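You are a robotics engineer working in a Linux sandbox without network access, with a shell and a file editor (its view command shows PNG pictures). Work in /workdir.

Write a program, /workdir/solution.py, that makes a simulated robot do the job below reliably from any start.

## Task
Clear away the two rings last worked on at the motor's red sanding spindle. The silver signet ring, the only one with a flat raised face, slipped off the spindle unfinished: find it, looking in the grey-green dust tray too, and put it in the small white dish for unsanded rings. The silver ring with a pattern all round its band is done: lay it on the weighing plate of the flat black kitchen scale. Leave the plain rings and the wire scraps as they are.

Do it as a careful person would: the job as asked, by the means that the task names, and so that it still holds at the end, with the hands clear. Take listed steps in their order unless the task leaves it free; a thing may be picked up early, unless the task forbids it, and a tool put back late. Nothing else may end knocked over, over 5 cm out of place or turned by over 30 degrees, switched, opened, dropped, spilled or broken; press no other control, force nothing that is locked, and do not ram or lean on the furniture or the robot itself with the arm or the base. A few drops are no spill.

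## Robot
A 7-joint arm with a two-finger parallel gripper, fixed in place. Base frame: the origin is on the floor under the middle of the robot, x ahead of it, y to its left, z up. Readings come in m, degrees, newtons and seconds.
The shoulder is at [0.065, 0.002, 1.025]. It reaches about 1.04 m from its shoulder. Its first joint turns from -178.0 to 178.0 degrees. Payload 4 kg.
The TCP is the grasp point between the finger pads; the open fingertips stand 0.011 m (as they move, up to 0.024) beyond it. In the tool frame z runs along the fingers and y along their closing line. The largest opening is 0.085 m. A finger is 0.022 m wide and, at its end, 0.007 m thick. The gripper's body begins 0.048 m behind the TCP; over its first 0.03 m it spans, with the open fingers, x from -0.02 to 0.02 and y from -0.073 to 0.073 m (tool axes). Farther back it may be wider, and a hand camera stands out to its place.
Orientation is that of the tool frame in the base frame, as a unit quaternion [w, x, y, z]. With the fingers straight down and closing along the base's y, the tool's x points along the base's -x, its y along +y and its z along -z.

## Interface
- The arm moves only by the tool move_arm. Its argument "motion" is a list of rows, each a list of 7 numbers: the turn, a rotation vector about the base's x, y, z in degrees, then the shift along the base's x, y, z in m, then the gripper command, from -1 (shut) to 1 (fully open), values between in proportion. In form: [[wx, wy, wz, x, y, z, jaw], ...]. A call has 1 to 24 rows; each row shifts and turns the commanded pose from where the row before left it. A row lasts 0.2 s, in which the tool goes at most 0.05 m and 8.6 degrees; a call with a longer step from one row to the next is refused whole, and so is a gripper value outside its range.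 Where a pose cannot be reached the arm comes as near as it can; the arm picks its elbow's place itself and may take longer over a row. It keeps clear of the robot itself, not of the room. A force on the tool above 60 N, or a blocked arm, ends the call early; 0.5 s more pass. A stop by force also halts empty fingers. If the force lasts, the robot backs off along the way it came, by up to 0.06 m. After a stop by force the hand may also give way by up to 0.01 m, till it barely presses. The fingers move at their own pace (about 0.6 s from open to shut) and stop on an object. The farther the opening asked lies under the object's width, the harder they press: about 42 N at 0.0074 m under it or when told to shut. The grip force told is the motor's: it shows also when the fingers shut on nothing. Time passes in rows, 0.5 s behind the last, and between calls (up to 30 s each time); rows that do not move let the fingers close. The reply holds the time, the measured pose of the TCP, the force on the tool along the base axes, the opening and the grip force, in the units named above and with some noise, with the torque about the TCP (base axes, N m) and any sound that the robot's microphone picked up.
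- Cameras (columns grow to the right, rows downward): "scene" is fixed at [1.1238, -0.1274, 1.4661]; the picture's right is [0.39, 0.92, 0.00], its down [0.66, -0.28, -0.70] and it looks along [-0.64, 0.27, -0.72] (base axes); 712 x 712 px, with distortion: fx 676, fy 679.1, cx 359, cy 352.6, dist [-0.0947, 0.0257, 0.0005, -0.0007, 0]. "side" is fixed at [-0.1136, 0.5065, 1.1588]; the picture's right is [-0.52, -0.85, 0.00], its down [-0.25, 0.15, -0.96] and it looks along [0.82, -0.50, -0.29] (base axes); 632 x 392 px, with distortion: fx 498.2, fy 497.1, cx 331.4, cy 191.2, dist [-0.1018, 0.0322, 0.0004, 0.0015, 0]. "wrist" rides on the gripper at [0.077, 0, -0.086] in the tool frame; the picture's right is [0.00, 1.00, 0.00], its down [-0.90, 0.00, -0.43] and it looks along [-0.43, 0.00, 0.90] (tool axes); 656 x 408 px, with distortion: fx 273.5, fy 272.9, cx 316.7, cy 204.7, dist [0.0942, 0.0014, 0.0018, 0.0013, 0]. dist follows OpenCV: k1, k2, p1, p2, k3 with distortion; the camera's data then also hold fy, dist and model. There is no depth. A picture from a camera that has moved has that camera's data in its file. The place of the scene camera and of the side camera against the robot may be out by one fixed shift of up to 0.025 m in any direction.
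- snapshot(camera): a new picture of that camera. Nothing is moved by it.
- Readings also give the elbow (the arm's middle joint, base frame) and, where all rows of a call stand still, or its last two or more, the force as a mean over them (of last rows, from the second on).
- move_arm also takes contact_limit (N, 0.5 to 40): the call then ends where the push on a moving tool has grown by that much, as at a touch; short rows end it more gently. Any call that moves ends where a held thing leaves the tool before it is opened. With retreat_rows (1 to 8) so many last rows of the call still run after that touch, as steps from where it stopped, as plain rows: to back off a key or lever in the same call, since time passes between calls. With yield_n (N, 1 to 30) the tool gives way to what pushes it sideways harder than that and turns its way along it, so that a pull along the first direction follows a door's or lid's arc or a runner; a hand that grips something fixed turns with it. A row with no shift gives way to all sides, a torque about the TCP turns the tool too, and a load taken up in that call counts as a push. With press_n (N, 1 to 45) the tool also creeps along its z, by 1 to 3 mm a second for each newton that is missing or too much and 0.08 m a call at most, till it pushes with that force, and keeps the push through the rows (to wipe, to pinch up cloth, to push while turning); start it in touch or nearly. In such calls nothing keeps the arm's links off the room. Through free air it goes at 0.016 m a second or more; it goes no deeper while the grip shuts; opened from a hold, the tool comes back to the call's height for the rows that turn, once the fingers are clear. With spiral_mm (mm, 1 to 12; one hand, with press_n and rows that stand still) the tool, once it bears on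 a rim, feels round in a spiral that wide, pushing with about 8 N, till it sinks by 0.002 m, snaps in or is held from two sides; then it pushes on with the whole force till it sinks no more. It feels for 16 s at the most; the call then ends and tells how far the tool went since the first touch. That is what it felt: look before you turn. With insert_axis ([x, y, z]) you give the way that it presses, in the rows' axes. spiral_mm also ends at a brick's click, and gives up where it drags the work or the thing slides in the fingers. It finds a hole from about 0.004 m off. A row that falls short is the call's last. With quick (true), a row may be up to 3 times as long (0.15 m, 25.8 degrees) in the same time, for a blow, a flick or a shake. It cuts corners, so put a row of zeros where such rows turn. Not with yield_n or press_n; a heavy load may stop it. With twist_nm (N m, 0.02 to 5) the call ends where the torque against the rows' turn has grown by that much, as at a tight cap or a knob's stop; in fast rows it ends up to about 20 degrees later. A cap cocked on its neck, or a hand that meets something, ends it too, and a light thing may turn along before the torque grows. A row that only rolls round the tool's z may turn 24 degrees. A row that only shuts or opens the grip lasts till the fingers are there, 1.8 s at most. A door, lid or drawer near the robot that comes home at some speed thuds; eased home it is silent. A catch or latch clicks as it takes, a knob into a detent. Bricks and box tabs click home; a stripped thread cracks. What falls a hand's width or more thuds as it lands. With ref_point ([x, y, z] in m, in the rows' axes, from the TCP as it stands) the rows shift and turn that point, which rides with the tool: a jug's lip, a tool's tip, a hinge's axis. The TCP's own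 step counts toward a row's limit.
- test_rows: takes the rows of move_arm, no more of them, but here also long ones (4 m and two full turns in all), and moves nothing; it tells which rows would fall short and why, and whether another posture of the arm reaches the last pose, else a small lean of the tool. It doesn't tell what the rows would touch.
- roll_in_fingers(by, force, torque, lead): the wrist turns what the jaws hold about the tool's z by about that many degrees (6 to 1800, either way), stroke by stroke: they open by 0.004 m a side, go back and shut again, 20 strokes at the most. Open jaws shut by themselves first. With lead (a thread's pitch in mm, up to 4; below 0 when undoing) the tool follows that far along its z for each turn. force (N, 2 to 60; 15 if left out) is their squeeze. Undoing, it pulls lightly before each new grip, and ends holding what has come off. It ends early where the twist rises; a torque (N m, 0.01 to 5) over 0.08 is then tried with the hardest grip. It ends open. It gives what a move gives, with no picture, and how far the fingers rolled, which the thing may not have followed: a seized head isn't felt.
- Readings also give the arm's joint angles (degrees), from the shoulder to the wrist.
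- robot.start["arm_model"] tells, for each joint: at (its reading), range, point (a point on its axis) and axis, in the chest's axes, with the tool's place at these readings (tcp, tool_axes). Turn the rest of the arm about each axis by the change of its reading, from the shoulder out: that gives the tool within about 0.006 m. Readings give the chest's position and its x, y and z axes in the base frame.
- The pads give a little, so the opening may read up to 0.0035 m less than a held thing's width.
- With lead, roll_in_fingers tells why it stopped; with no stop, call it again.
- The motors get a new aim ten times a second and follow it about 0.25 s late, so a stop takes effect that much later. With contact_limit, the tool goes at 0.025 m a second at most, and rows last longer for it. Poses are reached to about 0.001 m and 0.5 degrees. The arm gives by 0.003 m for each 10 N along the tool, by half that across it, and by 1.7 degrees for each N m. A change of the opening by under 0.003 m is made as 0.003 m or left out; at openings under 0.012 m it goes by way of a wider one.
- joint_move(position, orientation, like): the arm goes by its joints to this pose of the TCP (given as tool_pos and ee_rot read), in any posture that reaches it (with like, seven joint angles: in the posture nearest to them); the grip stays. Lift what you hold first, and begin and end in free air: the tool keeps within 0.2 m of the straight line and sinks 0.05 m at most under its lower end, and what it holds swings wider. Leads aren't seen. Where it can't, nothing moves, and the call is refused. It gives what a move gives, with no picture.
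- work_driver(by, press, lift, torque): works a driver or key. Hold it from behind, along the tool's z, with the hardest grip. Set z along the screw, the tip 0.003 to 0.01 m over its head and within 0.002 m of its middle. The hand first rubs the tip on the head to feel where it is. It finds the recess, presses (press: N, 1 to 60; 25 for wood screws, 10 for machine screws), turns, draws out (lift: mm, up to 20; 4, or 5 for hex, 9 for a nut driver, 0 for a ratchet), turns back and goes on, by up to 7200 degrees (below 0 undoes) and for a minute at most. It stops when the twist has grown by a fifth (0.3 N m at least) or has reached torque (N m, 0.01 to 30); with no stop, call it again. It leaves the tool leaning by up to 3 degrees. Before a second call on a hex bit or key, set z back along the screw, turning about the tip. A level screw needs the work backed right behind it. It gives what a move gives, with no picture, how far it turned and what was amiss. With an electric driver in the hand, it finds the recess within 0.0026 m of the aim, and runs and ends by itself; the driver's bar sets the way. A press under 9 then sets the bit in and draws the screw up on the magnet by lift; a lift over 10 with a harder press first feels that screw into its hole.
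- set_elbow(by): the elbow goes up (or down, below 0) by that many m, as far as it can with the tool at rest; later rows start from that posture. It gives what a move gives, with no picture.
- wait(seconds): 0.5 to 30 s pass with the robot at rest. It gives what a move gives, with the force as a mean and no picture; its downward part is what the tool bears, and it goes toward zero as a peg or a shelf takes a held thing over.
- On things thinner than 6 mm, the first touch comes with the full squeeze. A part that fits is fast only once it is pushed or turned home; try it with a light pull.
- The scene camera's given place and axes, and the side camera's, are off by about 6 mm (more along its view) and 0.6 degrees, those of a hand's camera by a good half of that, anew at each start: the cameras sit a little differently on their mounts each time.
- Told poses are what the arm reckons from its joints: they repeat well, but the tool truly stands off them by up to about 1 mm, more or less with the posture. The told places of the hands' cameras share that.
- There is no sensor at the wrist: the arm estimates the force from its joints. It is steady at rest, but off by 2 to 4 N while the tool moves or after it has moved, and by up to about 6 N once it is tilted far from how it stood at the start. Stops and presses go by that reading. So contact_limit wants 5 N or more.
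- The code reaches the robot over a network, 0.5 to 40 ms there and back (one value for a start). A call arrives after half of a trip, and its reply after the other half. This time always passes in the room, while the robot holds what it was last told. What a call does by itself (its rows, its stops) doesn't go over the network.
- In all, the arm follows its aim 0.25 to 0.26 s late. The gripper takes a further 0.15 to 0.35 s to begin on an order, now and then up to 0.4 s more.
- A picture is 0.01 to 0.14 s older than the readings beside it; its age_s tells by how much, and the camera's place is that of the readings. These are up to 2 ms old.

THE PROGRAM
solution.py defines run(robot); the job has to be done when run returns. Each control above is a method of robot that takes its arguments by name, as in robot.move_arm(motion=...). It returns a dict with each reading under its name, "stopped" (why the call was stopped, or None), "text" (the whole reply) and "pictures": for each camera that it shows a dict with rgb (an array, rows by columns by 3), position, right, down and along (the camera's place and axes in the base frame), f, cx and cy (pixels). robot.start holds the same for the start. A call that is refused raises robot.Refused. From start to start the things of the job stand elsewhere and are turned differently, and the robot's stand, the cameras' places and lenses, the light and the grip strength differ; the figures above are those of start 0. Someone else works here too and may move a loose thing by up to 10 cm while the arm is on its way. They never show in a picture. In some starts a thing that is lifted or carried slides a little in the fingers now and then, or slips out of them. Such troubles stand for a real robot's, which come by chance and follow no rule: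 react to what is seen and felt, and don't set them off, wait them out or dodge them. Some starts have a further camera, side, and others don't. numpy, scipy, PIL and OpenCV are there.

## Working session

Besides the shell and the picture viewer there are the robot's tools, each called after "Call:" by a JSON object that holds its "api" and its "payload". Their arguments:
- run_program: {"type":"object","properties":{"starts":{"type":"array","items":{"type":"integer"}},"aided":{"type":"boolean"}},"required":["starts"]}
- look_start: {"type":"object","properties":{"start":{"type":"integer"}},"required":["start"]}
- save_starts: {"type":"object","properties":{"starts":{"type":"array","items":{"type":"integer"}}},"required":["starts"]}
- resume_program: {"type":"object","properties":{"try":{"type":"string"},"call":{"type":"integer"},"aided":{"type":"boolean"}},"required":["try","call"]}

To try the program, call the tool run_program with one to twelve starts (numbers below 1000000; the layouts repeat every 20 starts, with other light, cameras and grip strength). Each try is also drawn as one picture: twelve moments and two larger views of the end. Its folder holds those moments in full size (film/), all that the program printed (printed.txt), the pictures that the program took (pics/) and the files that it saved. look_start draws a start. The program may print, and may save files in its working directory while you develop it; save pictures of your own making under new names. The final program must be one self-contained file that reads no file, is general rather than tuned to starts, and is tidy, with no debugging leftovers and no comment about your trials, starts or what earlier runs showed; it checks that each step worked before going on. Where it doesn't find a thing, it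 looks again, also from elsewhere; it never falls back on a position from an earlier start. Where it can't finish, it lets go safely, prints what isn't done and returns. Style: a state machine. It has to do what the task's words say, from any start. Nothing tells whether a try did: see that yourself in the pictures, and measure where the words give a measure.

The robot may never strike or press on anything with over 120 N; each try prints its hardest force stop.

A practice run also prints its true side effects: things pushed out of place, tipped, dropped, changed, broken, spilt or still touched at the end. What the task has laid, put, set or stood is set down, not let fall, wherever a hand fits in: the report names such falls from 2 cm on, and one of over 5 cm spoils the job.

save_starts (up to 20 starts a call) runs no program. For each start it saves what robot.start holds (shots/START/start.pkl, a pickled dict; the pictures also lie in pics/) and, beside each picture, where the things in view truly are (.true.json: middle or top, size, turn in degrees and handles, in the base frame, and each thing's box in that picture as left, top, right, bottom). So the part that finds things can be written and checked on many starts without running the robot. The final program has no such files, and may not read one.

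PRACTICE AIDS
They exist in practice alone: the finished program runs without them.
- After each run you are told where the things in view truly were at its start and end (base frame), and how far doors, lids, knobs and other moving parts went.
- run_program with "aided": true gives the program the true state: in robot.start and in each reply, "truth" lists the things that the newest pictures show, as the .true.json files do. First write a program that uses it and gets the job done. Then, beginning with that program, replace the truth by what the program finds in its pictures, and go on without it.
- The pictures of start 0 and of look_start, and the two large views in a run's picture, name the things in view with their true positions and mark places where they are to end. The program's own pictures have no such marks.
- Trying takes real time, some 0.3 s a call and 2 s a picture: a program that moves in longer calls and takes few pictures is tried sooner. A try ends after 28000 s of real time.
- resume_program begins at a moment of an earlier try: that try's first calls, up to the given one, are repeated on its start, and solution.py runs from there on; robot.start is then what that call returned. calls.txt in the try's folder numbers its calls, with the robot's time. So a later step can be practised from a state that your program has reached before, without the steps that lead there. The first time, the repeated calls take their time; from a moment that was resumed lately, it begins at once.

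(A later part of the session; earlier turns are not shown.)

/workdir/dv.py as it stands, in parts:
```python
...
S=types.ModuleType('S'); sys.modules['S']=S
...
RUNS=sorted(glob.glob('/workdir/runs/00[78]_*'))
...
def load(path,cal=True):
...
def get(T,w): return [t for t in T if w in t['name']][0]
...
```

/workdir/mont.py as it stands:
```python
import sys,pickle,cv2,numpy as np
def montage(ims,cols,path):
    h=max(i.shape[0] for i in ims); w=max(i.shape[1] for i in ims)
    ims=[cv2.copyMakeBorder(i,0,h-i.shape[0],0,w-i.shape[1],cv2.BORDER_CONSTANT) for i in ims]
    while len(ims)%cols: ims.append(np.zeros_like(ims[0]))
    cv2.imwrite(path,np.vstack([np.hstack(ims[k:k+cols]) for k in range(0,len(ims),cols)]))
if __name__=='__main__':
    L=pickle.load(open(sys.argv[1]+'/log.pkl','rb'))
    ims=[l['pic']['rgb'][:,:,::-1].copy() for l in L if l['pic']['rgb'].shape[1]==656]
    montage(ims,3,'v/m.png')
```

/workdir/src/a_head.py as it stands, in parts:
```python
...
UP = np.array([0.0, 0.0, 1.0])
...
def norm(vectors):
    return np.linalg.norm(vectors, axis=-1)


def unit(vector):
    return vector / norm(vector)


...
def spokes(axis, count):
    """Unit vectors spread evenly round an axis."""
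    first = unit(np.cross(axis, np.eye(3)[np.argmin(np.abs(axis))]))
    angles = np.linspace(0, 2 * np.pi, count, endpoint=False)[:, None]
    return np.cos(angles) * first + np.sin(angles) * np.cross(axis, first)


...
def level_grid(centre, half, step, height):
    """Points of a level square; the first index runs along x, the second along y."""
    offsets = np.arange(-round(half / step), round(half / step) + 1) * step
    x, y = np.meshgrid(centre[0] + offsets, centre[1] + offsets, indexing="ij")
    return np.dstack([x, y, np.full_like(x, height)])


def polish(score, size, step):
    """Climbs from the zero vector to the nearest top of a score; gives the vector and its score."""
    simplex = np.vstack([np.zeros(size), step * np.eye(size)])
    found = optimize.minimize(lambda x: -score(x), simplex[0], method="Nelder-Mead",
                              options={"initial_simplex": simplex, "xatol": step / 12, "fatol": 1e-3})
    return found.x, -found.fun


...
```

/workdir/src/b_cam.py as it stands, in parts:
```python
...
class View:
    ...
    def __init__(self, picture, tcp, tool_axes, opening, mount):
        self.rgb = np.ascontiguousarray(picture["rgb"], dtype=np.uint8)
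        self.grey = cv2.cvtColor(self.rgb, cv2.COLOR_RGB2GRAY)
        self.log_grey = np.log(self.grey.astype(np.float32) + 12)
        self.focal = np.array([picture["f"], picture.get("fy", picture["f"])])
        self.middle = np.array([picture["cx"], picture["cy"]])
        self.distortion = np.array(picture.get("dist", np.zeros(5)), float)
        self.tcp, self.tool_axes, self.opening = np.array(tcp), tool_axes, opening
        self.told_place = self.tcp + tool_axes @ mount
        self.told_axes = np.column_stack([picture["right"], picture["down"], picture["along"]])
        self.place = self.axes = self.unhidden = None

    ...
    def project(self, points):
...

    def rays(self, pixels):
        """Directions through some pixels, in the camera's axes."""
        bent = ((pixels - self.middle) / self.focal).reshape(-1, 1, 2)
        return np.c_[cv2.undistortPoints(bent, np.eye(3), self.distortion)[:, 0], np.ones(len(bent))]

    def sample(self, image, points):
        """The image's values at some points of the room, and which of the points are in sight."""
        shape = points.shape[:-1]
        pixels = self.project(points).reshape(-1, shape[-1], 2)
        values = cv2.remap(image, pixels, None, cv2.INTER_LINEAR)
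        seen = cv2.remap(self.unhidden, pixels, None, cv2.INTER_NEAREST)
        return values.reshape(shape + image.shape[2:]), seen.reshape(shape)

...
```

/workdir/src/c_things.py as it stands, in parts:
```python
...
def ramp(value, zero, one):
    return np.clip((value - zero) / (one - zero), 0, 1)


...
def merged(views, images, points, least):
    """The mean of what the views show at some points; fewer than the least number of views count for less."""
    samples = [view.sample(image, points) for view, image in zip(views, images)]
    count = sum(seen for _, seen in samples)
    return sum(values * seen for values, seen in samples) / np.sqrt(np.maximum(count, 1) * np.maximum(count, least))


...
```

```bash
cd /workdir/src && cat > d_rings.py <<'E'
# ---------------------------------------------------------------- rings

@dataclass
class Ring:
    """A ring, given by the bright circle of its upper edge; the axis points up and out of the band."""
    rim: np.ndarray
    axis: np.ndarray
    radius: float
    score: float = 0.0
    band: float = 0.012
    pattern: float = 0.0

    @property
    def tilt(self):
        return np.degrees(np.arccos(min(1.0, abs(self.axis[2]))))

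    @property
    def middle(self):
        return self.rim - self.band / 2 * self.axis

    def circle(self, count=48):
        return self.rim + self.radius * spokes(self.axis, count)


def ridges(view, target):
    """Thin bright lines of a picture, of the breadth that a ring's edge has near the target."""
    pixels_per_metre = view.focal[0] / max(0.08, (target - view.place) @ view.axes[:, 2])
    fine, coarse = (cv2.GaussianBlur(view.log_grey, (0, 0), max(least, size * pixels_per_metre))
                    for least, size in ((0.7, 0.0005), (1.7, 0.0014)))
    return np.tanh((fine - coarse) / 0.08)


def ring_axes():
    """Directions about 13 degrees apart, from upright to level."""
    axes = [UP]
    for tilt in np.radians(np.linspace(13, 90, 7)):
        axes += list(np.cos(tilt) * UP + np.sin(tilt) * spokes(UP, round(25 * np.sin(tilt))))
    return axes[:-12]


def fit_ring(views, images, guess):
    """Moves a circle to where it lies best on the bright lines of all views."""
    sideways = spokes(guess.axis, 4)[:2]

    def nudged(by):
        return replace(guess, rim=guess.rim + 0.001 * by[:3], axis=unit(guess.axis + by[3:5] @ sideways / 11),
                       radius=np.clip(guess.radius + 0.001 * by[5], 0.009, 0.0123))

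    by, top = polish(lambda x: merged(views, images, nudged(x).circle(), len(views)).mean(), 6, 0.6)
    return replace(nudged(by), score=top)


def wall_pattern(views, ring):
    """How much light and dark alternate round the outside of the band."""
    contrasts = []
    for view in views:
        sight = unit(view.place - ring.rim)
        facing = sight - (sight @ ring.axis) * ring.axis
        if norm(facing) < 0.35:
            continue
        angles = np.radians(np.linspace(-50, 50, 41))[:, None]
        outward = np.cos(angles) * unit(facing) + np.sin(angles) * np.cross(ring.axis, unit(facing))
        depths = np.linspace(0.0025, 0.0065, 5)[:, None, None]
        wall, seen = view.sample(view.log_grey, ring.rim + (ring.radius + 0.0006) * outward - depths * ring.axis)
        if seen.all():
            contrasts.append(np.abs(wall - ndimage.gaussian_filter1d(wall, 3, axis=1, mode="nearest")).mean())
    return np.median(contrasts) if contrasts else 0.0


def find_rings(views, centre, half, most=14):
    """Tries circles of every place and slant in a square of the bench; gives the best, strongest first."""
    images = [ridges(view, centre) for view in views]
    edge, layers = 12, 50
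    room = np.array([level_grid(centre, half + 0.001 * edge, 0.001, centre[2] + 0.001 * (k - 1)) for k in range(layers)])
    evidence = np.round(100 * merged(views, images, room, len(views))).astype(np.int16)
    size = room.shape[1] - 2 * edge
    shapes = list(itertools.product(ring_axes(), (0.0099, 0.0112)))
    best, found = np.zeros((size, size), np.int16), np.zeros((size, size, 2), int)
    for index, (axis, radius) in enumerate(shapes):
        offsets = np.round(1000 * radius * spokes(axis, 32)).astype(int)
        low = max(offsets[:, 2].max() + 1, 7 - offsets[:, 2].max())
        high = min(layers - offsets[:, 2].max(), low + 30)
        sums = np.zeros((high - low, size, size), np.int16)
        for x, y, z in offsets + [edge, edge, 0]:
            sums += evidence[low + z:high + z, x:x + size, y:y + size]
        tops = sums.max(axis=0)
        better = tops > best
        best[better] = tops[better]
        found[better] = np.c_[np.full(better.sum(), index), low + sums[:, better].argmax(axis=0)]
    peaks = np.argwhere((best == ndimage.maximum_filter(best, 9)) & (best > 0))
    rings = []
    for x, y in sorted(peaks, key=lambda peak: -best[tuple(peak)])[:most]:
        index, layer = found[x, y]
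        ring = fit_ring(views, images, Ring(room[layer, x + edge, y + edge], *shapes[index]))
        ring.pattern = wall_pattern(views, ring)
        rings.append(ring)
    return sorted(rings, key=lambda ring: -ring.score)


E
cd /workdir && cat > t_ring.py <<'E'
from dv import *
from multiprocessing import Pool
def one(path):
    cv2.setNumThreads(1)
    cam,V,level,T=load(path); out=[]; o=get(T,'scale pan')['c']*[1,1,0]
    R=[t for t in T if ' ring' in t['name'] and 'dish' not in t['name']]
    for tag,c,half in(('W_tray',get(T,'dust tray')['c'],0.12),('W_tip',o+[-0.047,0.353,0],0.12),('W_dish',get(T,'casting')['c'],0.08),('C_signet',get(T,'signet')['c'],0.055),('C_patt',get(T,'patterned')['c'],0.065),('C_dish',get(T,'casting')['c'],0.055)):
        W=[v for v in V if v.tag==tag]; c=np.array([c[0],c[1],level]); t0=time.time()
        rings=S.find_rings(W,c,half)
        for r in rings:
            t=min(R,key=lambda t:np.linalg.norm(t['c']-r.rim)); d=r.rim-t['c']
            out.append(dict(run=path[-3:],tag=tag,name=t['name'],ttilt=t['tilt'],d=d,ring=r.__dict__,tilt=r.tilt,h=r.rim[2]-level,t=time.time()-t0,n=len(W),tc=t['c']-o))
    return out
if __name__=='__main__':
    with Pool(2) as p: O=sum(p.map(one,RUNS),[])
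    pickle.dump(O,open('rings.pkl','wb'))
E
cat > t_ring2.py <<'E'
import pickle,numpy as np,collections
O=pickle.load(open('rings.pkl','rb')); G=collections.defaultdict(list); seen=set()
for o in O:
    lim=0.0075 if o['ttilt']>20 else 0.004
    ok=np.linalg.norm(o['d'][:2])<lim and abs(o['tilt']-o['ttilt'])<20 and 0<o['d'][2]<0.009
    k=(o['run'],o['tag'],o['name'],tuple(o['tc']))
    nm=o['name'].replace(' silver','').replace(' ring','').replace('plain ','')+' %d'%o['ttilt']+('L' if o['tc'][0]<-0.1 else '') if ok and k not in seen else 'FALSE' if np.linalg.norm(o['d'][:2])>0.014 else 'DUP'
    if ok: seen.add(k)
    G[o['tag'],nm].append(o)
for k,v in sorted(G.items()):
    f=lambda g,s=1,p=1:'%.*f/%.*f/%.*f'%sum(((p,x) for x in np.percentile([g(o)*s for o in v],[0,50,100])),())
    print(k[0],k[1][:34].ljust(34),'%3d'%len(v),'sc',f(lambda o:o['ring']['score'],1,2),'h',f(lambda o:o['h'],1000),'r',f(lambda o:o['ring']['radius'],1000),'tilt',f(lambda o:o['tilt'],1,0),'pat',f(lambda o:o['ring']['pattern'],1000,0),*(['dxy',f(lambda o:np.linalg.norm(o['d'][:2]),1000)] if k[1] not in('FALSE','DUP') else ['t %.1f'%v[0]['t']]))
E
time python3 t_ring.py; python3 t_ring2.py
```

```text
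C_dish FALSE                              145 sc 0.40/0.57/0.74 h 8.7/21.4/25.4 r 9.0/9.2/12.3 tilt 27/53/90 pat 1/4/40 t 1.1
C_dish large wide cast 0                   12 sc 0.51/0.71/0.78 h 12.7/13.1/13.4 r 11.1/11.2/11.5 tilt 0/2/4 pat 4/5/7 dxy 0.1/0.5/1.4
C_dish small narrow cast 0                 11 sc 0.56/0.66/0.74 h 10.7/11.2/11.6 r 10.2/10.3/10.4 tilt 0/1/3 pat 4/6/12 dxy 0.2/0.4/1.3
C_patt DUP                                 25 sc 0.35/0.46/0.63 h 11.8/23.4/36.8 r 9.0/10.1/11.6 tilt 37/59/89 pat 18/33/64 t 1.5
C_patt FALSE                               89 sc 0.33/0.43/0.59 h 2.9/14.1/38.4 r 9.0/10.1/12.3 tilt 29/63/89 pat 2/45/160 t 1.5
C_patt large patterned polished 0          12 sc 0.82/0.85/0.93 h 12.8/13.2/13.5 r 11.4/11.5/11.5 tilt 0/1/2 pat 87/115/165 dxy 0.1/0.4/1.3
C_patt mid-size wide cast 0                 9 sc 0.75/0.80/0.88 h 9.1/9.4/9.7 r 10.9/10.9/11.0 tilt 0/1/3 pat 6/10/69 dxy 0.2/0.7/1.0
C_patt mid-size wide polished 0            10 sc 0.53/0.63/0.71 h 9.9/10.2/10.6 r 10.7/10.8/10.9 tilt 4/5/6 pat 11/23/30 dxy 0.2/0.7/1.0
C_patt mid-size wide polished 49           12 sc 0.50/0.57/0.67 h 13.7/15.2/16.2 r 10.7/10.8/11.1 tilt 40/48/61 pat 11/16/25 dxy 2.0/3.8/5.1
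C_patt small narrow cast 0                 11 sc 0.71/0.80/0.88 h 7.7/7.8/8.2 r 9.9/9.9/10.0 tilt 0/1/2 pat 7/9/10 dxy 0.2/0.7/1.5
C_signet DUP                                 22 sc 0.18/0.30/0.34 h 9.0/24.6/31.3 r 9.0/10.0/11.0 tilt 41/82/90 pat 6/13/39 t 1.2
C_signet FALSE                              134 sc 0.16/0.24/0.33 h 6.3/12.9/38.2 r 9.0/9.8/11.7 tilt 14/58/89 pat 5/10/64 t 1.2
C_signet large polished signet 7             12 sc 0.65/0.79/0.86 h 14.1/14.5/14.9 r 11.4/11.4/11.5 tilt 11/12/12 pat 4/6/8 dxy 0.2/0.7/1.6
W_dish FALSE                              157 sc 0.59/0.71/0.82 h 8.1/17.5/24.3 r 9.0/9.0/11.1 tilt 62/76/90 pat 1/2/14 t 1.8
W_dish large wide cast 0                    7 sc 0.71/0.76/0.83 h 12.6/12.9/13.8 r 11.0/11.1/11.2 tilt 0/2/3 pat 6/7/8 dxy 0.1/0.7/1.5
W_dish small narrow cast 0                  4 sc 0.65/0.70/0.83 h 10.8/12.0/12.3 r 10.1/10.1/10.2 tilt 0/1/2 pat 6/8/11 dxy 0.2/0.4/1.0
W_tip FALSE                              110 sc 0.52/0.78/0.84 h -6.6/-1.7/12.0 r 9.0/9.0/12.3 tilt 57/60/78 pat 1/2/73 t 3.5
W_tip large patterned polished 0          11 sc 0.75/0.80/0.86 h 12.9/13.9/14.5 r 11.3/11.4/11.4 tilt 0/2/3 pat 0/0/54 dxy 0.1/0.5/1.3
W_tip mid-size wide cast 0                12 sc 0.68/0.75/0.82 h 8.8/9.6/10.3 r 10.9/10.9/11.0 tilt 0/1/4 pat 8/10/14 dxy 0.3/0.7/0.9
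W_tip mid-size wide polished 0             9 sc 0.57/0.59/0.65 h 8.4/10.0/10.7 r 10.7/10.8/10.9 tilt 3/6/18 pat 0/27/36 dxy 0.4/0.9/1.0
W_tip mid-size wide polished 49            2 sc 0.56/0.59/0.62 h 16.0/16.0/16.0 r 11.0/11.1/11.2 tilt 50/51/51 pat 10/11/12 dxy 3.4/4.0/4.6
W_tip small narrow cast 0                 12 sc 0.65/0.72/0.79 h 7.9/8.6/9.5 r 9.9/9.9/10.0 tilt 0/1/3 pat 12/15/21 dxy 0.1/0.6/1.4
W_tip small narrow cast 0L                12 sc 0.60/0.69/0.73 h 6.9/7.8/8.5 r 9.8/9.9/10.0 tilt 2/4/5 pat 17/23/31 dxy 0.2/0.5/1.0
W_tray DUP                                  2 sc 0.40/0.43/0.46 h 9.3/11.0/12.6 r 9.0/9.3/9.6 tilt 52/56/60 pat 6/20/33 t 4.1
W_tray FALSE                              153 sc 0.36/0.46/0.65 h -3.7/10.9/38.8 r 9.0/9.8/12.1 tilt 48/54/89 pat 1/11/74 t 3.7
W_tray large patterned polished 0           1 sc 0.55/0.55/0.55 h 13.2/13.2/13.2 r 11.5/11.5/11.5 tilt 1/1/1 pat 18/18/18 dxy 0.5/0.5/0.5
W_tray large polished signet 7             12 sc 0.87/0.90/0.94 h 14.2/14.6/15.1 r 11.2/11.3/11.3 tilt 11/12/14 pat 5/8/10 dxy 0.3/0.9/1.7
real	1m24.388s
user	2m12.297s
sys	0m12.363s
```

```bash
cd /workdir && cat > t_ring3.py <<'E'
from dv import *
import collections
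O=pickle.load(open('rings.pkl','rb')); G=collections.defaultdict(list); seen=set(); C={}
def feats(W,r):
    A=[];B=[];OP=[]
    for v in W:
        ppm=v.focal[0]/((r.rim-v.place)@v.axes[:,2])
        if not hasattr(v,'sm'): v.sm=cv2.GaussianBlur(v.log_grey,(0,0),0.7)
        P=v.project(r.circle()); t=np.roll(P,-1,0)-np.roll(P,1,0); n=t[:,::-1]*[1,-1]; n/=np.linalg.norm(n,axis=1)[:,None]+1e-9
        n*=np.sign(np.sum(n*(P-P.mean(0)))); d=max(2,0.0019*ppm)
        Q=np.array([P-d*n,P,P+d*n],'f4'); val=cv2.remap(v.sm,Q,None,1); ok=cv2.remap(v.unhidden,Q,None,0).min(0)
        if ok.mean()<0.7: continue
        A.append(val[1]-val[0]);B.append(val[1]-val[2]); OP.append(abs(S.unit(v.place-r.rim)@r.axis))
    if len(A)<2: return [0]*5
    A,B,OP=map(np.array,(A,B,OP)); k=len(A)
    top=lambda x:np.sort(x)[-max(2,k-1):].mean()
    ta,tb=np.tanh(A/0.1),np.tanh(B/0.1)
    return [top(ta.mean(1)),top(tb.mean(1)),top(np.minimum(ta,tb).mean(1)),top(np.minimum(ta,np.tanh((B+0.3*A)/0.1)).mean(1)),top(np.minimum(ta,np.tanh((B+0.3*A)/0.1)).mean(1)*S.ramp(OP,0.15,0.45))]
for o in O:
    if o['run'] not in C:
        C={o['run']:load([p for p in RUNS if p.endswith(o['run'])][0])[1]}
    W=[v for v in C[o['run']] if v.tag==o['tag']]
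    lim=0.0075 if o['ttilt']>20 else 0.004
    ok=np.linalg.norm(o['d'][:2])<lim and abs(o['tilt']-o['ttilt'])<20 and 0<o['d'][2]<0.009
    k=(o['run'],o['tag'],o['name'],tuple(o['tc']))
    nm=o['name'].replace(' silver','').replace(' ring','').replace('plain ','')+' %d'%o['ttilt']+('L' if o['tc'][0]<-0.1 else '') if ok and k not in seen else 'FALSE' if np.linalg.norm(o['d'][:2])>0.014 else 'DUP'
    if ok: seen.add(k)
    G[o['tag'],nm].append(feats(W,S.Ring(**o['ring'])))
for k,v in sorted(G.items()):
    print(k[0],k[1][:28].ljust(28),'%3d'%len(v),*['%.2f/%.2f/%.2f'%tuple(x) for x in np.percentile(v,[0,50,100],axis=0).T])
E
python3 t_ring3.py
```

```text
C_dish FALSE                        145 -0.24/0.11/0.78 -0.03/0.39/0.86 -0.61/-0.27/0.66 -0.32/-0.00/0.68 -0.26/-0.01/0.12
C_dish large wide cast 0             12 0.87/0.98/0.99 0.00/0.45/0.78 -0.01/0.44/0.78 0.59/0.81/0.93 0.59/0.81/0.93
C_dish small narrow cast 0           11 0.94/0.97/0.99 0.20/0.30/0.58 0.17/0.26/0.56 0.61/0.76/0.85 0.61/0.76/0.85
C_patt DUP                           25 0.22/0.39/0.69 0.25/0.42/0.56 -0.19/0.02/0.40 0.09/0.20/0.51 -0.01/0.13/0.37
C_patt FALSE                         89 0.00/0.39/0.73 0.16/0.38/0.65 -0.41/-0.01/0.47 -0.04/0.18/0.59 -0.06/0.04/0.35
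C_patt large patterned polished 0    12 0.99/1.00/1.00 0.52/0.71/0.84 0.52/0.71/0.84 0.86/0.92/0.99 0.86/0.92/0.99
C_patt mid-size wide cast 0           9 0.97/0.99/1.00 0.49/0.60/0.72 0.46/0.58/0.72 0.79/0.85/0.92 0.79/0.85/0.92
C_patt mid-size wide polished 0      10 0.75/0.80/0.84 0.41/0.51/0.68 0.25/0.39/0.57 0.53/0.62/0.69 0.53/0.62/0.69
C_patt mid-size wide polished 49     12 0.78/0.85/0.92 0.25/0.34/0.52 0.10/0.25/0.47 0.41/0.57/0.75 0.39/0.57/0.75
C_patt small narrow cast 0           11 0.94/0.97/0.99 0.39/0.57/0.69 0.34/0.55/0.68 0.80/0.88/0.96 0.80/0.88/0.96
C_signet DUP                           22 0.19/0.40/0.60 0.21/0.30/0.44 -0.03/0.12/0.22 0.04/0.20/0.34 -0.01/0.08/0.33
C_signet FALSE                        134 0.02/0.25/0.51 0.12/0.26/0.54 -0.23/0.01/0.36 -0.10/0.09/0.39 -0.09/-0.02/0.34
C_signet large polished signet 7       12 0.99/1.00/1.00 0.58/0.76/0.93 0.47/0.76/0.93 0.74/0.96/0.99 0.74/0.96/0.99
W_dish FALSE                        157 -0.13/0.01/0.65 0.24/0.47/0.86 -0.61/-0.40/0.49 -0.31/-0.07/0.52 -0.08/-0.02/0.04
W_dish large wide cast 0              7 0.93/0.99/0.99 0.50/0.61/0.80 0.49/0.61/0.80 0.83/0.88/0.96 0.83/0.88/0.96
W_dish small narrow cast 0            4 0.94/0.96/0.99 0.22/0.44/0.69 0.14/0.40/0.68 0.71/0.79/0.92 0.71/0.79/0.92
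W_tip FALSE                        110 -0.07/0.12/0.73 0.21/0.40/0.50 -0.74/-0.45/0.21 -0.19/0.05/0.43 -0.03/0.00/0.15
W_tip large patterned polished 0    11 0.93/0.98/1.00 0.40/0.59/0.73 0.33/0.53/0.72 0.74/0.86/0.94 0.74/0.86/0.94
W_tip mid-size wide cast 0          12 0.88/0.92/0.96 0.35/0.50/0.65 0.19/0.42/0.57 0.67/0.81/0.90 0.67/0.81/0.90
W_tip mid-size wide polished 0       9 0.71/0.74/0.78 0.46/0.55/0.64 0.34/0.42/0.49 0.57/0.61/0.65 0.57/0.61/0.65
W_tip mid-size wide polished 49      2 0.86/0.87/0.87 0.25/0.29/0.32 0.18/0.21/0.25 0.55/0.56/0.58 0.55/0.56/0.58
W_tip small narrow cast 0           12 0.90/0.95/0.98 0.26/0.47/0.65 0.21/0.43/0.63 0.72/0.85/0.93 0.72/0.85/0.93
W_tip small narrow cast 0L          12 0.92/0.96/0.98 0.18/0.31/0.59 0.16/0.30/0.51 0.57/0.71/0.79 0.57/0.71/0.79
W_tray DUP                            2 0.36/0.49/0.62 0.50/0.56/0.63 0.16/0.29/0.41 0.24/0.36/0.47 0.00/0.02/0.03
W_tray FALSE                        153 -0.09/0.13/0.66 -0.20/0.28/0.75 -0.76/-0.32/0.48 -0.59/-0.13/0.58 -0.12/0.00/0.11
W_tray large patterned polished 0     1 0.97/0.97/0.97 0.43/0.43/0.43 0.42/0.42/0.42 0.67/0.67/0.67 0.67/0.67/0.67
W_tray large polished signet 7       12 1.00/1.00/1.00 0.73/0.83/0.91 0.72/0.83/0.91 0.96/0.98/0.99 0.96/0.98/0.99
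```

```bash
cd /workdir/src && python3 - <<'E'
s=open('d_rings.py').read()
a=s.index('def ridges'); b=s.index('def ring_axes')
s=s[:a]+'''def ridges(view, target):
    """Thin bright lines of a picture, of the breadth that a ring's edge has near the target."""
    scale = view.pixels_per_metre(target)
    fine, coarse = (cv2.GaussianBlur(view.log_grey, (0, 0), max(least, size * scale))
                    for least, size in ((0.7, 0.0005), (1.7, 0.0014)))
    step_level = cv2.medianBlur(view.grey, 2 * max(3, round(0.003 * scale)) + 1)
    over_step = fine - np.log(step_level.astype(np.float32) + 12)
    return np.tanh(np.minimum(fine - coarse, over_step + 0.02) / 0.08)


'''+s[b:]
a=s.index('def wall_pattern')
s=s[:a]+'''def rim_strength(view, ring):
    """How clearly a view shows the ring's edge, bright round a darker hole; None if it is out of sight."""
    pixels = view.project(ring.circle())
    outward = (np.roll(pixels, -1, axis=0) - np.roll(pixels, 1, axis=0))[:, ::-1] * [1, -1]
    outward *= np.sign(np.sum(outward * (pixels - pixels.mean(axis=0)))) / (norm(outward)[:, None] + 1e-9)
    outward *= max(2.0, 0.0019 * view.pixels_per_metre(ring.rim))
    lines = np.array([pixels - outward, pixels, pixels + outward], np.float32)
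    seen = cv2.remap(view.unhidden, lines, None, cv2.INTER_NEAREST).min(axis=0) > 0
    if seen.mean() < 0.6:
        return None
    inside, rim, outside = cv2.remap(view.smooth, lines, None, cv2.INTER_LINEAR)[:, seen]
    contrast = np.minimum(rim - inside, rim - outside + 0.3 * (rim - inside))
    return np.tanh(contrast / 0.1).mean() * ramp(unit(view.place - ring.rim) @ ring.axis, 0.15, 0.45)


def ring_score(views, ring):
    """The mean strength in the clearer views; a ring on edge shows each end to some of them only."""
    strengths = [max(rim_strength(view, ring) or 0.0, rim_strength(view, ring.other_end()) or 0.0) for view in views]
    return np.mean(np.sort(strengths)[-max(2, len(views) - 1):])


'''+s[a:]
s=s.replace('''    def circle(self, count=48):''','''    def other_end(self):
        return replace(self, rim=self.rim - self.band * self.axis, axis=-self.axis)

    def circle(self, count=48):''')
s=s.replace('''    by, top = polish(lambda x: merged(views, images, nudged(x).circle(), len(views)).mean(), 6, 0.6)
    return replace(nudged(by), score=top)''','''    ring = nudged(polish(lambda by: merged(views, images, nudged(by).circle(), len(views)).mean(), 6, 0.6)[0])
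    return replace(ring, score=ring_score(views, ring), pattern=wall_pattern(views, ring))''')
s=s.replace('''        ring = fit_ring(views, images, Ring(room[layer, x + edge, y + edge], *shapes[index]))
        ring.pattern = wall_pattern(views, ring)
        rings.append(ring)
''','''        rings.append(fit_ring(views, images, Ring(room[layer, x + edge, y + edge], *shapes[index])))
''')
open('d_rings.py','w').write(s)
s=open('b_cam.py').read()
s=s.replace('''        self.focal = np''','''        self.smooth = cv2.GaussianBlur(self.log_grey, (0, 0), 0.7)
        self.focal = np''')
s=s.replace('''    def rays(self, pixels):''','''    def pixels_per_metre(self, point):
        return self.focal[0] / max(0.08, (point - self.place) @ self.axes[:, 2])

    def rays(self, pixels):''')
open('b_cam.py','w').write(s)
E
cd .. && time python3 t_ring.py; python3 t_ring2.py
```

```text
C_dish FALSE                              149 sc 0.00/0.02/0.21 h 6.9/21.0/27.1 r 9.0/9.7/12.2 tilt 23/65/90 pat 2/11/51 t 1.2
C_dish large wide cast 0                    8 sc 0.59/0.87/0.93 h 12.6/13.1/13.5 r 11.2/11.3/11.5 tilt 0/2/3 pat 4/6/7 dxy 0.2/0.6/1.5
C_dish small narrow cast 0                 11 sc 0.64/0.74/0.89 h 11.3/11.7/11.9 r 10.3/10.5/10.8 tilt 1/2/4 pat 4/6/13 dxy 0.2/0.6/1.6
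C_patt DUP                                 53 sc 0.00/0.09/0.44 h 6.0/20.9/36.1 r 9.0/9.9/11.9 tilt 35/66/88 pat 17/37/92 t 1.4
C_patt FALSE                               60 sc 0.00/0.00/0.33 h 4.9/18.9/36.2 r 9.0/10.1/11.9 tilt 24/67/88 pat 5/38/148 t 1.4
C_patt large patterned polished 0          12 sc 0.88/0.94/0.99 h 12.9/13.3/13.7 r 11.5/11.5/11.6 tilt 1/1/2 pat 86/115/165 dxy 0.2/0.5/1.3
C_patt mid-size wide cast 0                 9 sc 0.78/0.87/0.93 h 9.1/9.7/9.8 r 10.9/11.0/11.1 tilt 0/3/5 pat 7/10/69 dxy 0.2/0.7/1.0
C_patt mid-size wide polished 0            11 sc 0.54/0.63/0.69 h 9.8/10.1/10.7 r 10.7/10.8/10.9 tilt 5/6/7 pat 13/23/30 dxy 0.2/0.7/1.1
C_patt mid-size wide polished 49           12 sc 0.25/0.61/0.74 h 13.2/15.0/15.7 r 10.8/10.9/11.0 tilt 42/48/61 pat 11/13/25 dxy 1.2/3.6/4.4
C_patt small narrow cast 0                 11 sc 0.84/0.88/0.97 h 7.8/8.0/8.6 r 9.9/10.1/10.1 tilt 1/2/3 pat 8/10/13 dxy 0.3/0.8/1.5
C_signet DUP                                 26 sc 0.00/0.00/0.35 h 21.4/25.0/34.8 r 9.0/10.2/11.2 tilt 24/82/90 pat 6/13/41 t 1.1
C_signet FALSE                              130 sc 0.00/0.00/0.34 h 4.5/21.3/37.8 r 9.0/9.9/12.1 tilt 16/55/89 pat 4/12/64 t 1.1
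C_signet large polished signet 7             12 sc 0.78/0.96/0.99 h 14.3/14.5/14.8 r 11.5/11.6/11.7 tilt 10/11/12 pat 4/6/8 dxy 0.2/0.7/1.5
W_dish FALSE                              159 sc 0.00/0.00/0.23 h 8.4/20.8/34.8 r 9.0/9.0/11.7 tilt 40/69/90 pat 2/5/32 t 1.9
W_dish large wide cast 0                    7 sc 0.83/0.89/0.96 h 12.7/13.4/14.1 r 11.2/11.2/11.3 tilt 1/3/5 pat 0/7/8 dxy 0.1/0.7/1.6
W_dish small narrow cast 0                  2 sc 0.88/0.91/0.93 h 11.4/11.8/12.2 r 10.3/10.3/10.3 tilt 1/1/2 pat 6/8/9 dxy 0.5/0.8/1.0
W_tip DUP                                 32 sc 0.00/0.11/0.63 h 7.2/15.6/20.6 r 9.0/9.7/10.9 tilt 24/77/90 pat 10/27/66 t 4.9
W_tip FALSE                               65 sc 0.00/0.00/0.12 h 7.4/38.0/40.7 r 9.0/9.0/11.2 tilt 59/75/90 pat 3/20/89 t 4.9
W_tip large patterned polished 0          12 sc 0.73/0.88/0.95 h 13.0/14.1/14.8 r 11.4/11.5/11.6 tilt 1/2/3 pat 0/13/62 dxy 0.2/0.6/1.3
W_tip mid-size wide cast 0                12 sc 0.70/0.82/0.88 h 9.3/9.9/11.0 r 10.9/11.0/11.1 tilt 1/2/5 pat 8/11/14 dxy 0.4/0.7/1.0
W_tip mid-size wide polished 0            11 sc 0.56/0.62/0.67 h 8.5/9.8/10.3 r 10.8/10.9/11.0 tilt 5/11/20 pat 0/0/35 dxy 0.4/0.9/1.3
W_tip mid-size wide polished 49           12 sc 0.36/0.52/0.59 h 14.2/15.4/16.2 r 11.0/11.2/11.5 tilt 48/49/50 pat 9/10/13 dxy 3.1/3.7/4.5
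W_tip small narrow cast 0                 12 sc 0.70/0.85/0.93 h 8.2/8.8/9.4 r 9.9/10.1/10.1 tilt 0/2/3 pat 12/15/21 dxy 0.1/0.7/1.4
W_tip small narrow cast 0L                12 sc 0.48/0.79/0.88 h 7.0/7.9/9.0 r 9.8/10.0/10.2 tilt 4/6/10 pat 19/24/30 dxy 0.1/0.5/0.9
W_tray DUP                                 13 sc 0.00/0.04/0.45 h 9.2/15.4/22.0 r 9.0/9.7/11.4 tilt 34/62/90 pat 5/24/62 t 3.7
W_tray FALSE                              142 sc 0.00/0.00/0.10 h 7.1/26.3/39.7 r 9.0/9.9/11.9 tilt 43/54/89 pat 3/9/54 t 3.7
W_tray large patterned polished 0           1 sc 0.54/0.54/0.54 h 13.1/13.1/13.1 r 11.5/11.5/11.5 tilt 2/2/2 pat 19/19/19 dxy 0.5/0.5/0.5
W_tray large polished signet 7             12 sc 0.96/0.98/0.99 h 14.2/14.8/15.1 r 11.3/11.4/11.4 tilt 9/11/13 pat 5/7/9 dxy 0.4/1.0/1.7
real	1m28.464s
user	2m22.739s
sys	0m13.684s
```

```bash
cd /workdir/src && python3 - <<'E'
s=open('d_rings.py').read()
a=s.index('def ring_axes'); b=s.index('def fit_ring')
s=s[:a]+'''def ring_axes(tilts):
    """Directions about 13 degrees apart, at these tilts from upright."""
    return [np.cos(tilt) * UP + np.sin(tilt) * spoke for tilt in np.radians(tilts)
            for spoke in spokes(UP, max(1, round(25 * np.sin(tilt))))]


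'''+s[b:]
a=s.index('def find_rings')
s=s[:a]+'''def circle_guesses(room, evidence, axes, most):
    """Slides circles round these axes through a grid of millimetre cells; gives the best places."""
    edge = 12
    size = room.shape[1] - 2 * edge
    shapes = list(itertools.product(axes, (0.0099, 0.0112)))
    best, found = np.zeros((size, size), np.int16), np.zeros((size, size, 2), int)
    for index, (axis, radius) in enumerate(shapes):
        offsets = np.round(1000 * radius * spokes(axis, 32)).astype(int)
        rise = offsets[:, 2].max()
        low = max(rise + 1, 7)
        high = min(len(room) - rise, low + 30)
        sums = np.zeros((high - low, size, size), np.int16)
        for x, y, z in offsets + [edge, edge, 0]:
            sums += evidence[low + z:high + z, x:x + size, y:y + size]
        better = sums.max(axis=0) > best
        best[better] = sums[:, better].max(axis=0)
        found[better] = np.c_[np.full(better.sum(), index), low + sums[:, better].argmax(axis=0)]
    peaks = np.argwhere((best == ndimage.maximum_filter(best, 9)) & (best > 32 * 15))
    return [Ring(room[found[x, y, 1], x + edge, y + edge], *shapes[found[x, y, 0]])
            for x, y in sorted(peaks, key=lambda peak: -best[tuple(peak)])[:most]]


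def find_rings(views, centre, half):
    """The rings that lie, lean or stand in a square of the bench, the clearest first."""
    images = [ridges(view, centre) for view in views]
    room = np.array([level_grid(centre, half + 0.012, 0.001, centre[2] + z) for z in np.arange(-0.001, 0.049, 0.001)])
    evidence = np.round(100 * merged(views, images, room, len(views))).astype(np.int16)
    guesses = (circle_guesses(room, evidence, ring_axes([0, 13]), 14)
               + circle_guesses(room, evidence, ring_axes([26, 39, 52, 65, 78, 90]), 12))
    rings = []
    for ring in sorted((fit_ring(views, images, guess) for guess in guesses), key=lambda fit: -fit.score):
        if ring.score > 0.2 and all(norm(ring.rim - other.rim) > 0.009 for other in rings):
            rings.append(ring)
    return rings


'''
open('d_rings.py','w').write(s)
E
cd .. && time python3 t_ring.py; python3 t_ring2.py
```

```text
C_dish DUP                                 11 sc 0.30/0.32/0.37 h 18.5/28.2/34.7 r 9.3/9.9/10.2 tilt 0/2/11 pat 4/15/31 t 1.6
C_dish FALSE                               14 sc 0.20/0.29/0.33 h 10.8/28.7/32.7 r 9.7/10.2/12.3 tilt 0/2/42 pat 4/9/19 t 1.6
C_dish large wide cast 0                   12 sc 0.59/0.82/0.93 h 12.6/13.2/13.8 r 11.2/11.4/12.0 tilt 0/2/4 pat 4/6/7 dxy 0.1/0.6/1.5
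C_dish small narrow cast 0                 12 sc 0.64/0.74/0.89 h 11.1/11.6/11.9 r 10.3/10.6/10.8 tilt 1/2/4 pat 4/6/13 dxy 0.2/0.6/1.6
C_patt DUP                                 47 sc 0.20/0.30/0.44 h 6.8/24.4/34.1 r 9.0/10.1/11.3 tilt 1/5/87 pat 11/45/136 t 2.1
C_patt FALSE                               42 sc 0.20/0.31/0.37 h 21.1/31.5/35.5 r 9.3/10.0/11.6 tilt 0/4/64 pat 12/58/136 t 2.1
C_patt large patterned polished 0          12 sc 0.88/0.94/0.99 h 12.9/13.3/13.7 r 11.5/11.5/11.6 tilt 1/1/2 pat 86/115/165 dxy 0.2/0.5/1.3
C_patt mid-size wide cast 0                 9 sc 0.78/0.87/0.93 h 9.1/9.7/9.8 r 10.9/11.0/11.1 tilt 0/3/5 pat 7/10/69 dxy 0.2/0.7/1.0
C_patt mid-size wide polished 0            11 sc 0.54/0.63/0.69 h 9.8/10.1/10.5 r 10.7/10.8/10.9 tilt 4/6/7 pat 12/23/30 dxy 0.2/0.8/1.1
C_patt mid-size wide polished 49           11 sc 0.54/0.58/0.74 h 14.8/15.0/15.6 r 10.8/10.9/11.0 tilt 43/48/51 pat 11/14/23 dxy 3.0/3.6/4.4
C_patt small narrow cast 0                 11 sc 0.84/0.88/0.97 h 7.8/8.0/8.6 r 9.9/10.1/10.1 tilt 1/2/3 pat 8/10/13 dxy 0.3/0.8/1.5
C_signet DUP                                 14 sc 0.24/0.33/0.35 h 22.3/27.5/33.7 r 9.5/10.9/11.3 tilt 14/19/88 pat 13/26/46 t 1.2
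C_signet FALSE                               23 sc 0.30/0.33/0.35 h 31.1/34.2/37.8 r 9.5/9.9/10.6 tilt 12/18/83 pat 7/16/46 t 1.6
C_signet large polished signet 7             12 sc 0.78/0.96/0.99 h 14.3/14.5/14.8 r 11.5/11.6/11.6 tilt 10/11/12 pat 4/6/8 dxy 0.2/0.7/1.5
W_dish DUP                                  9 sc 0.28/0.31/0.33 h 27.7/33.3/35.9 r 9.4/10.2/10.3 tilt 1/2/7 pat 6/18/30 t 2.3
W_dish FALSE                               25 sc 0.20/0.27/0.33 h 18.4/20.6/22.7 r 9.1/12.0/12.3 tilt 15/30/43 pat 4/7/15 t 2.3
W_dish large wide cast 0                    9 sc 0.53/0.89/0.96 h 12.7/13.5/15.4 r 11.2/11.3/11.6 tilt 1/3/6 pat 0/7/8 dxy 0.1/0.7/1.6
W_dish small narrow cast 0                 12 sc 0.28/0.66/0.93 h 11.1/12.7/14.5 r 10.3/10.5/11.1 tilt 1/3/15 pat 4/8/11 dxy 0.1/0.7/2.1
W_tip DUP                                 22 sc 0.23/0.29/0.38 h 7.1/33.2/36.7 r 9.0/10.0/11.0 tilt 2/6/71 pat 15/28/66 t 4.3
W_tip FALSE                                4 sc 0.25/0.30/0.33 h 3.5/19.9/36.1 r 9.0/10.1/10.4 tilt 1/15/24 pat 15/37/47 t 4.3
W_tip large patterned polished 0          12 sc 0.74/0.88/0.95 h 13.0/14.1/14.9 r 11.4/11.5/11.6 tilt 1/2/4 pat 0/0/62 dxy 0.2/0.5/1.3
W_tip mid-size wide cast 0                12 sc 0.70/0.82/0.89 h 9.4/10.0/11.0 r 10.9/11.0/11.1 tilt 1/2/5 pat 8/11/14 dxy 0.4/0.7/1.0
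W_tip mid-size wide polished 0            12 sc 0.56/0.62/0.67 h 8.8/9.7/10.3 r 10.8/10.9/11.0 tilt 5/11/20 pat 0/0/35 dxy 0.3/0.9/1.3
W_tip mid-size wide polished 49           12 sc 0.37/0.52/0.59 h 14.4/15.6/16.2 r 11.0/11.2/11.4 tilt 48/50/50 pat 8/11/13 dxy 3.1/3.7/4.5
W_tip small narrow cast 0                 12 sc 0.70/0.85/0.94 h 8.2/8.8/9.5 r 9.9/10.0/10.1 tilt 0/2/4 pat 12/15/21 dxy 0.1/0.8/1.4
W_tip small narrow cast 0L                12 sc 0.48/0.79/0.88 h 7.0/7.8/9.1 r 9.8/10.0/10.2 tilt 4/6/10 pat 19/24/30 dxy 0.3/0.5/0.9
W_tray DUP                                 19 sc 0.27/0.33/0.46 h 9.1/30.5/35.4 r 9.0/10.3/11.5 tilt 1/11/79 pat 15/39/82 t 3.9
W_tray FALSE                               11 sc 0.23/0.29/0.35 h 29.4/33.4/36.3 r 9.0/10.8/11.1 tilt 1/3/9 pat 11/17/125 t 3.9
W_tray large patterned polished 0           1 sc 0.54/0.54/0.54 h 13.3/13.3/13.3 r 11.6/11.6/11.6 tilt 1/1/1 pat 18/18/18 dxy 0.4/0.4/0.4
W_tray large polished signet 7             12 sc 0.96/0.98/0.99 h 14.2/14.8/15.0 r 11.3/11.4/11.4 tilt 9/11/13 pat 5/7/9 dxy 0.4/1.0/1.7
real	1m40.347s
user	2m48.696s
sys	0m13.404s
```

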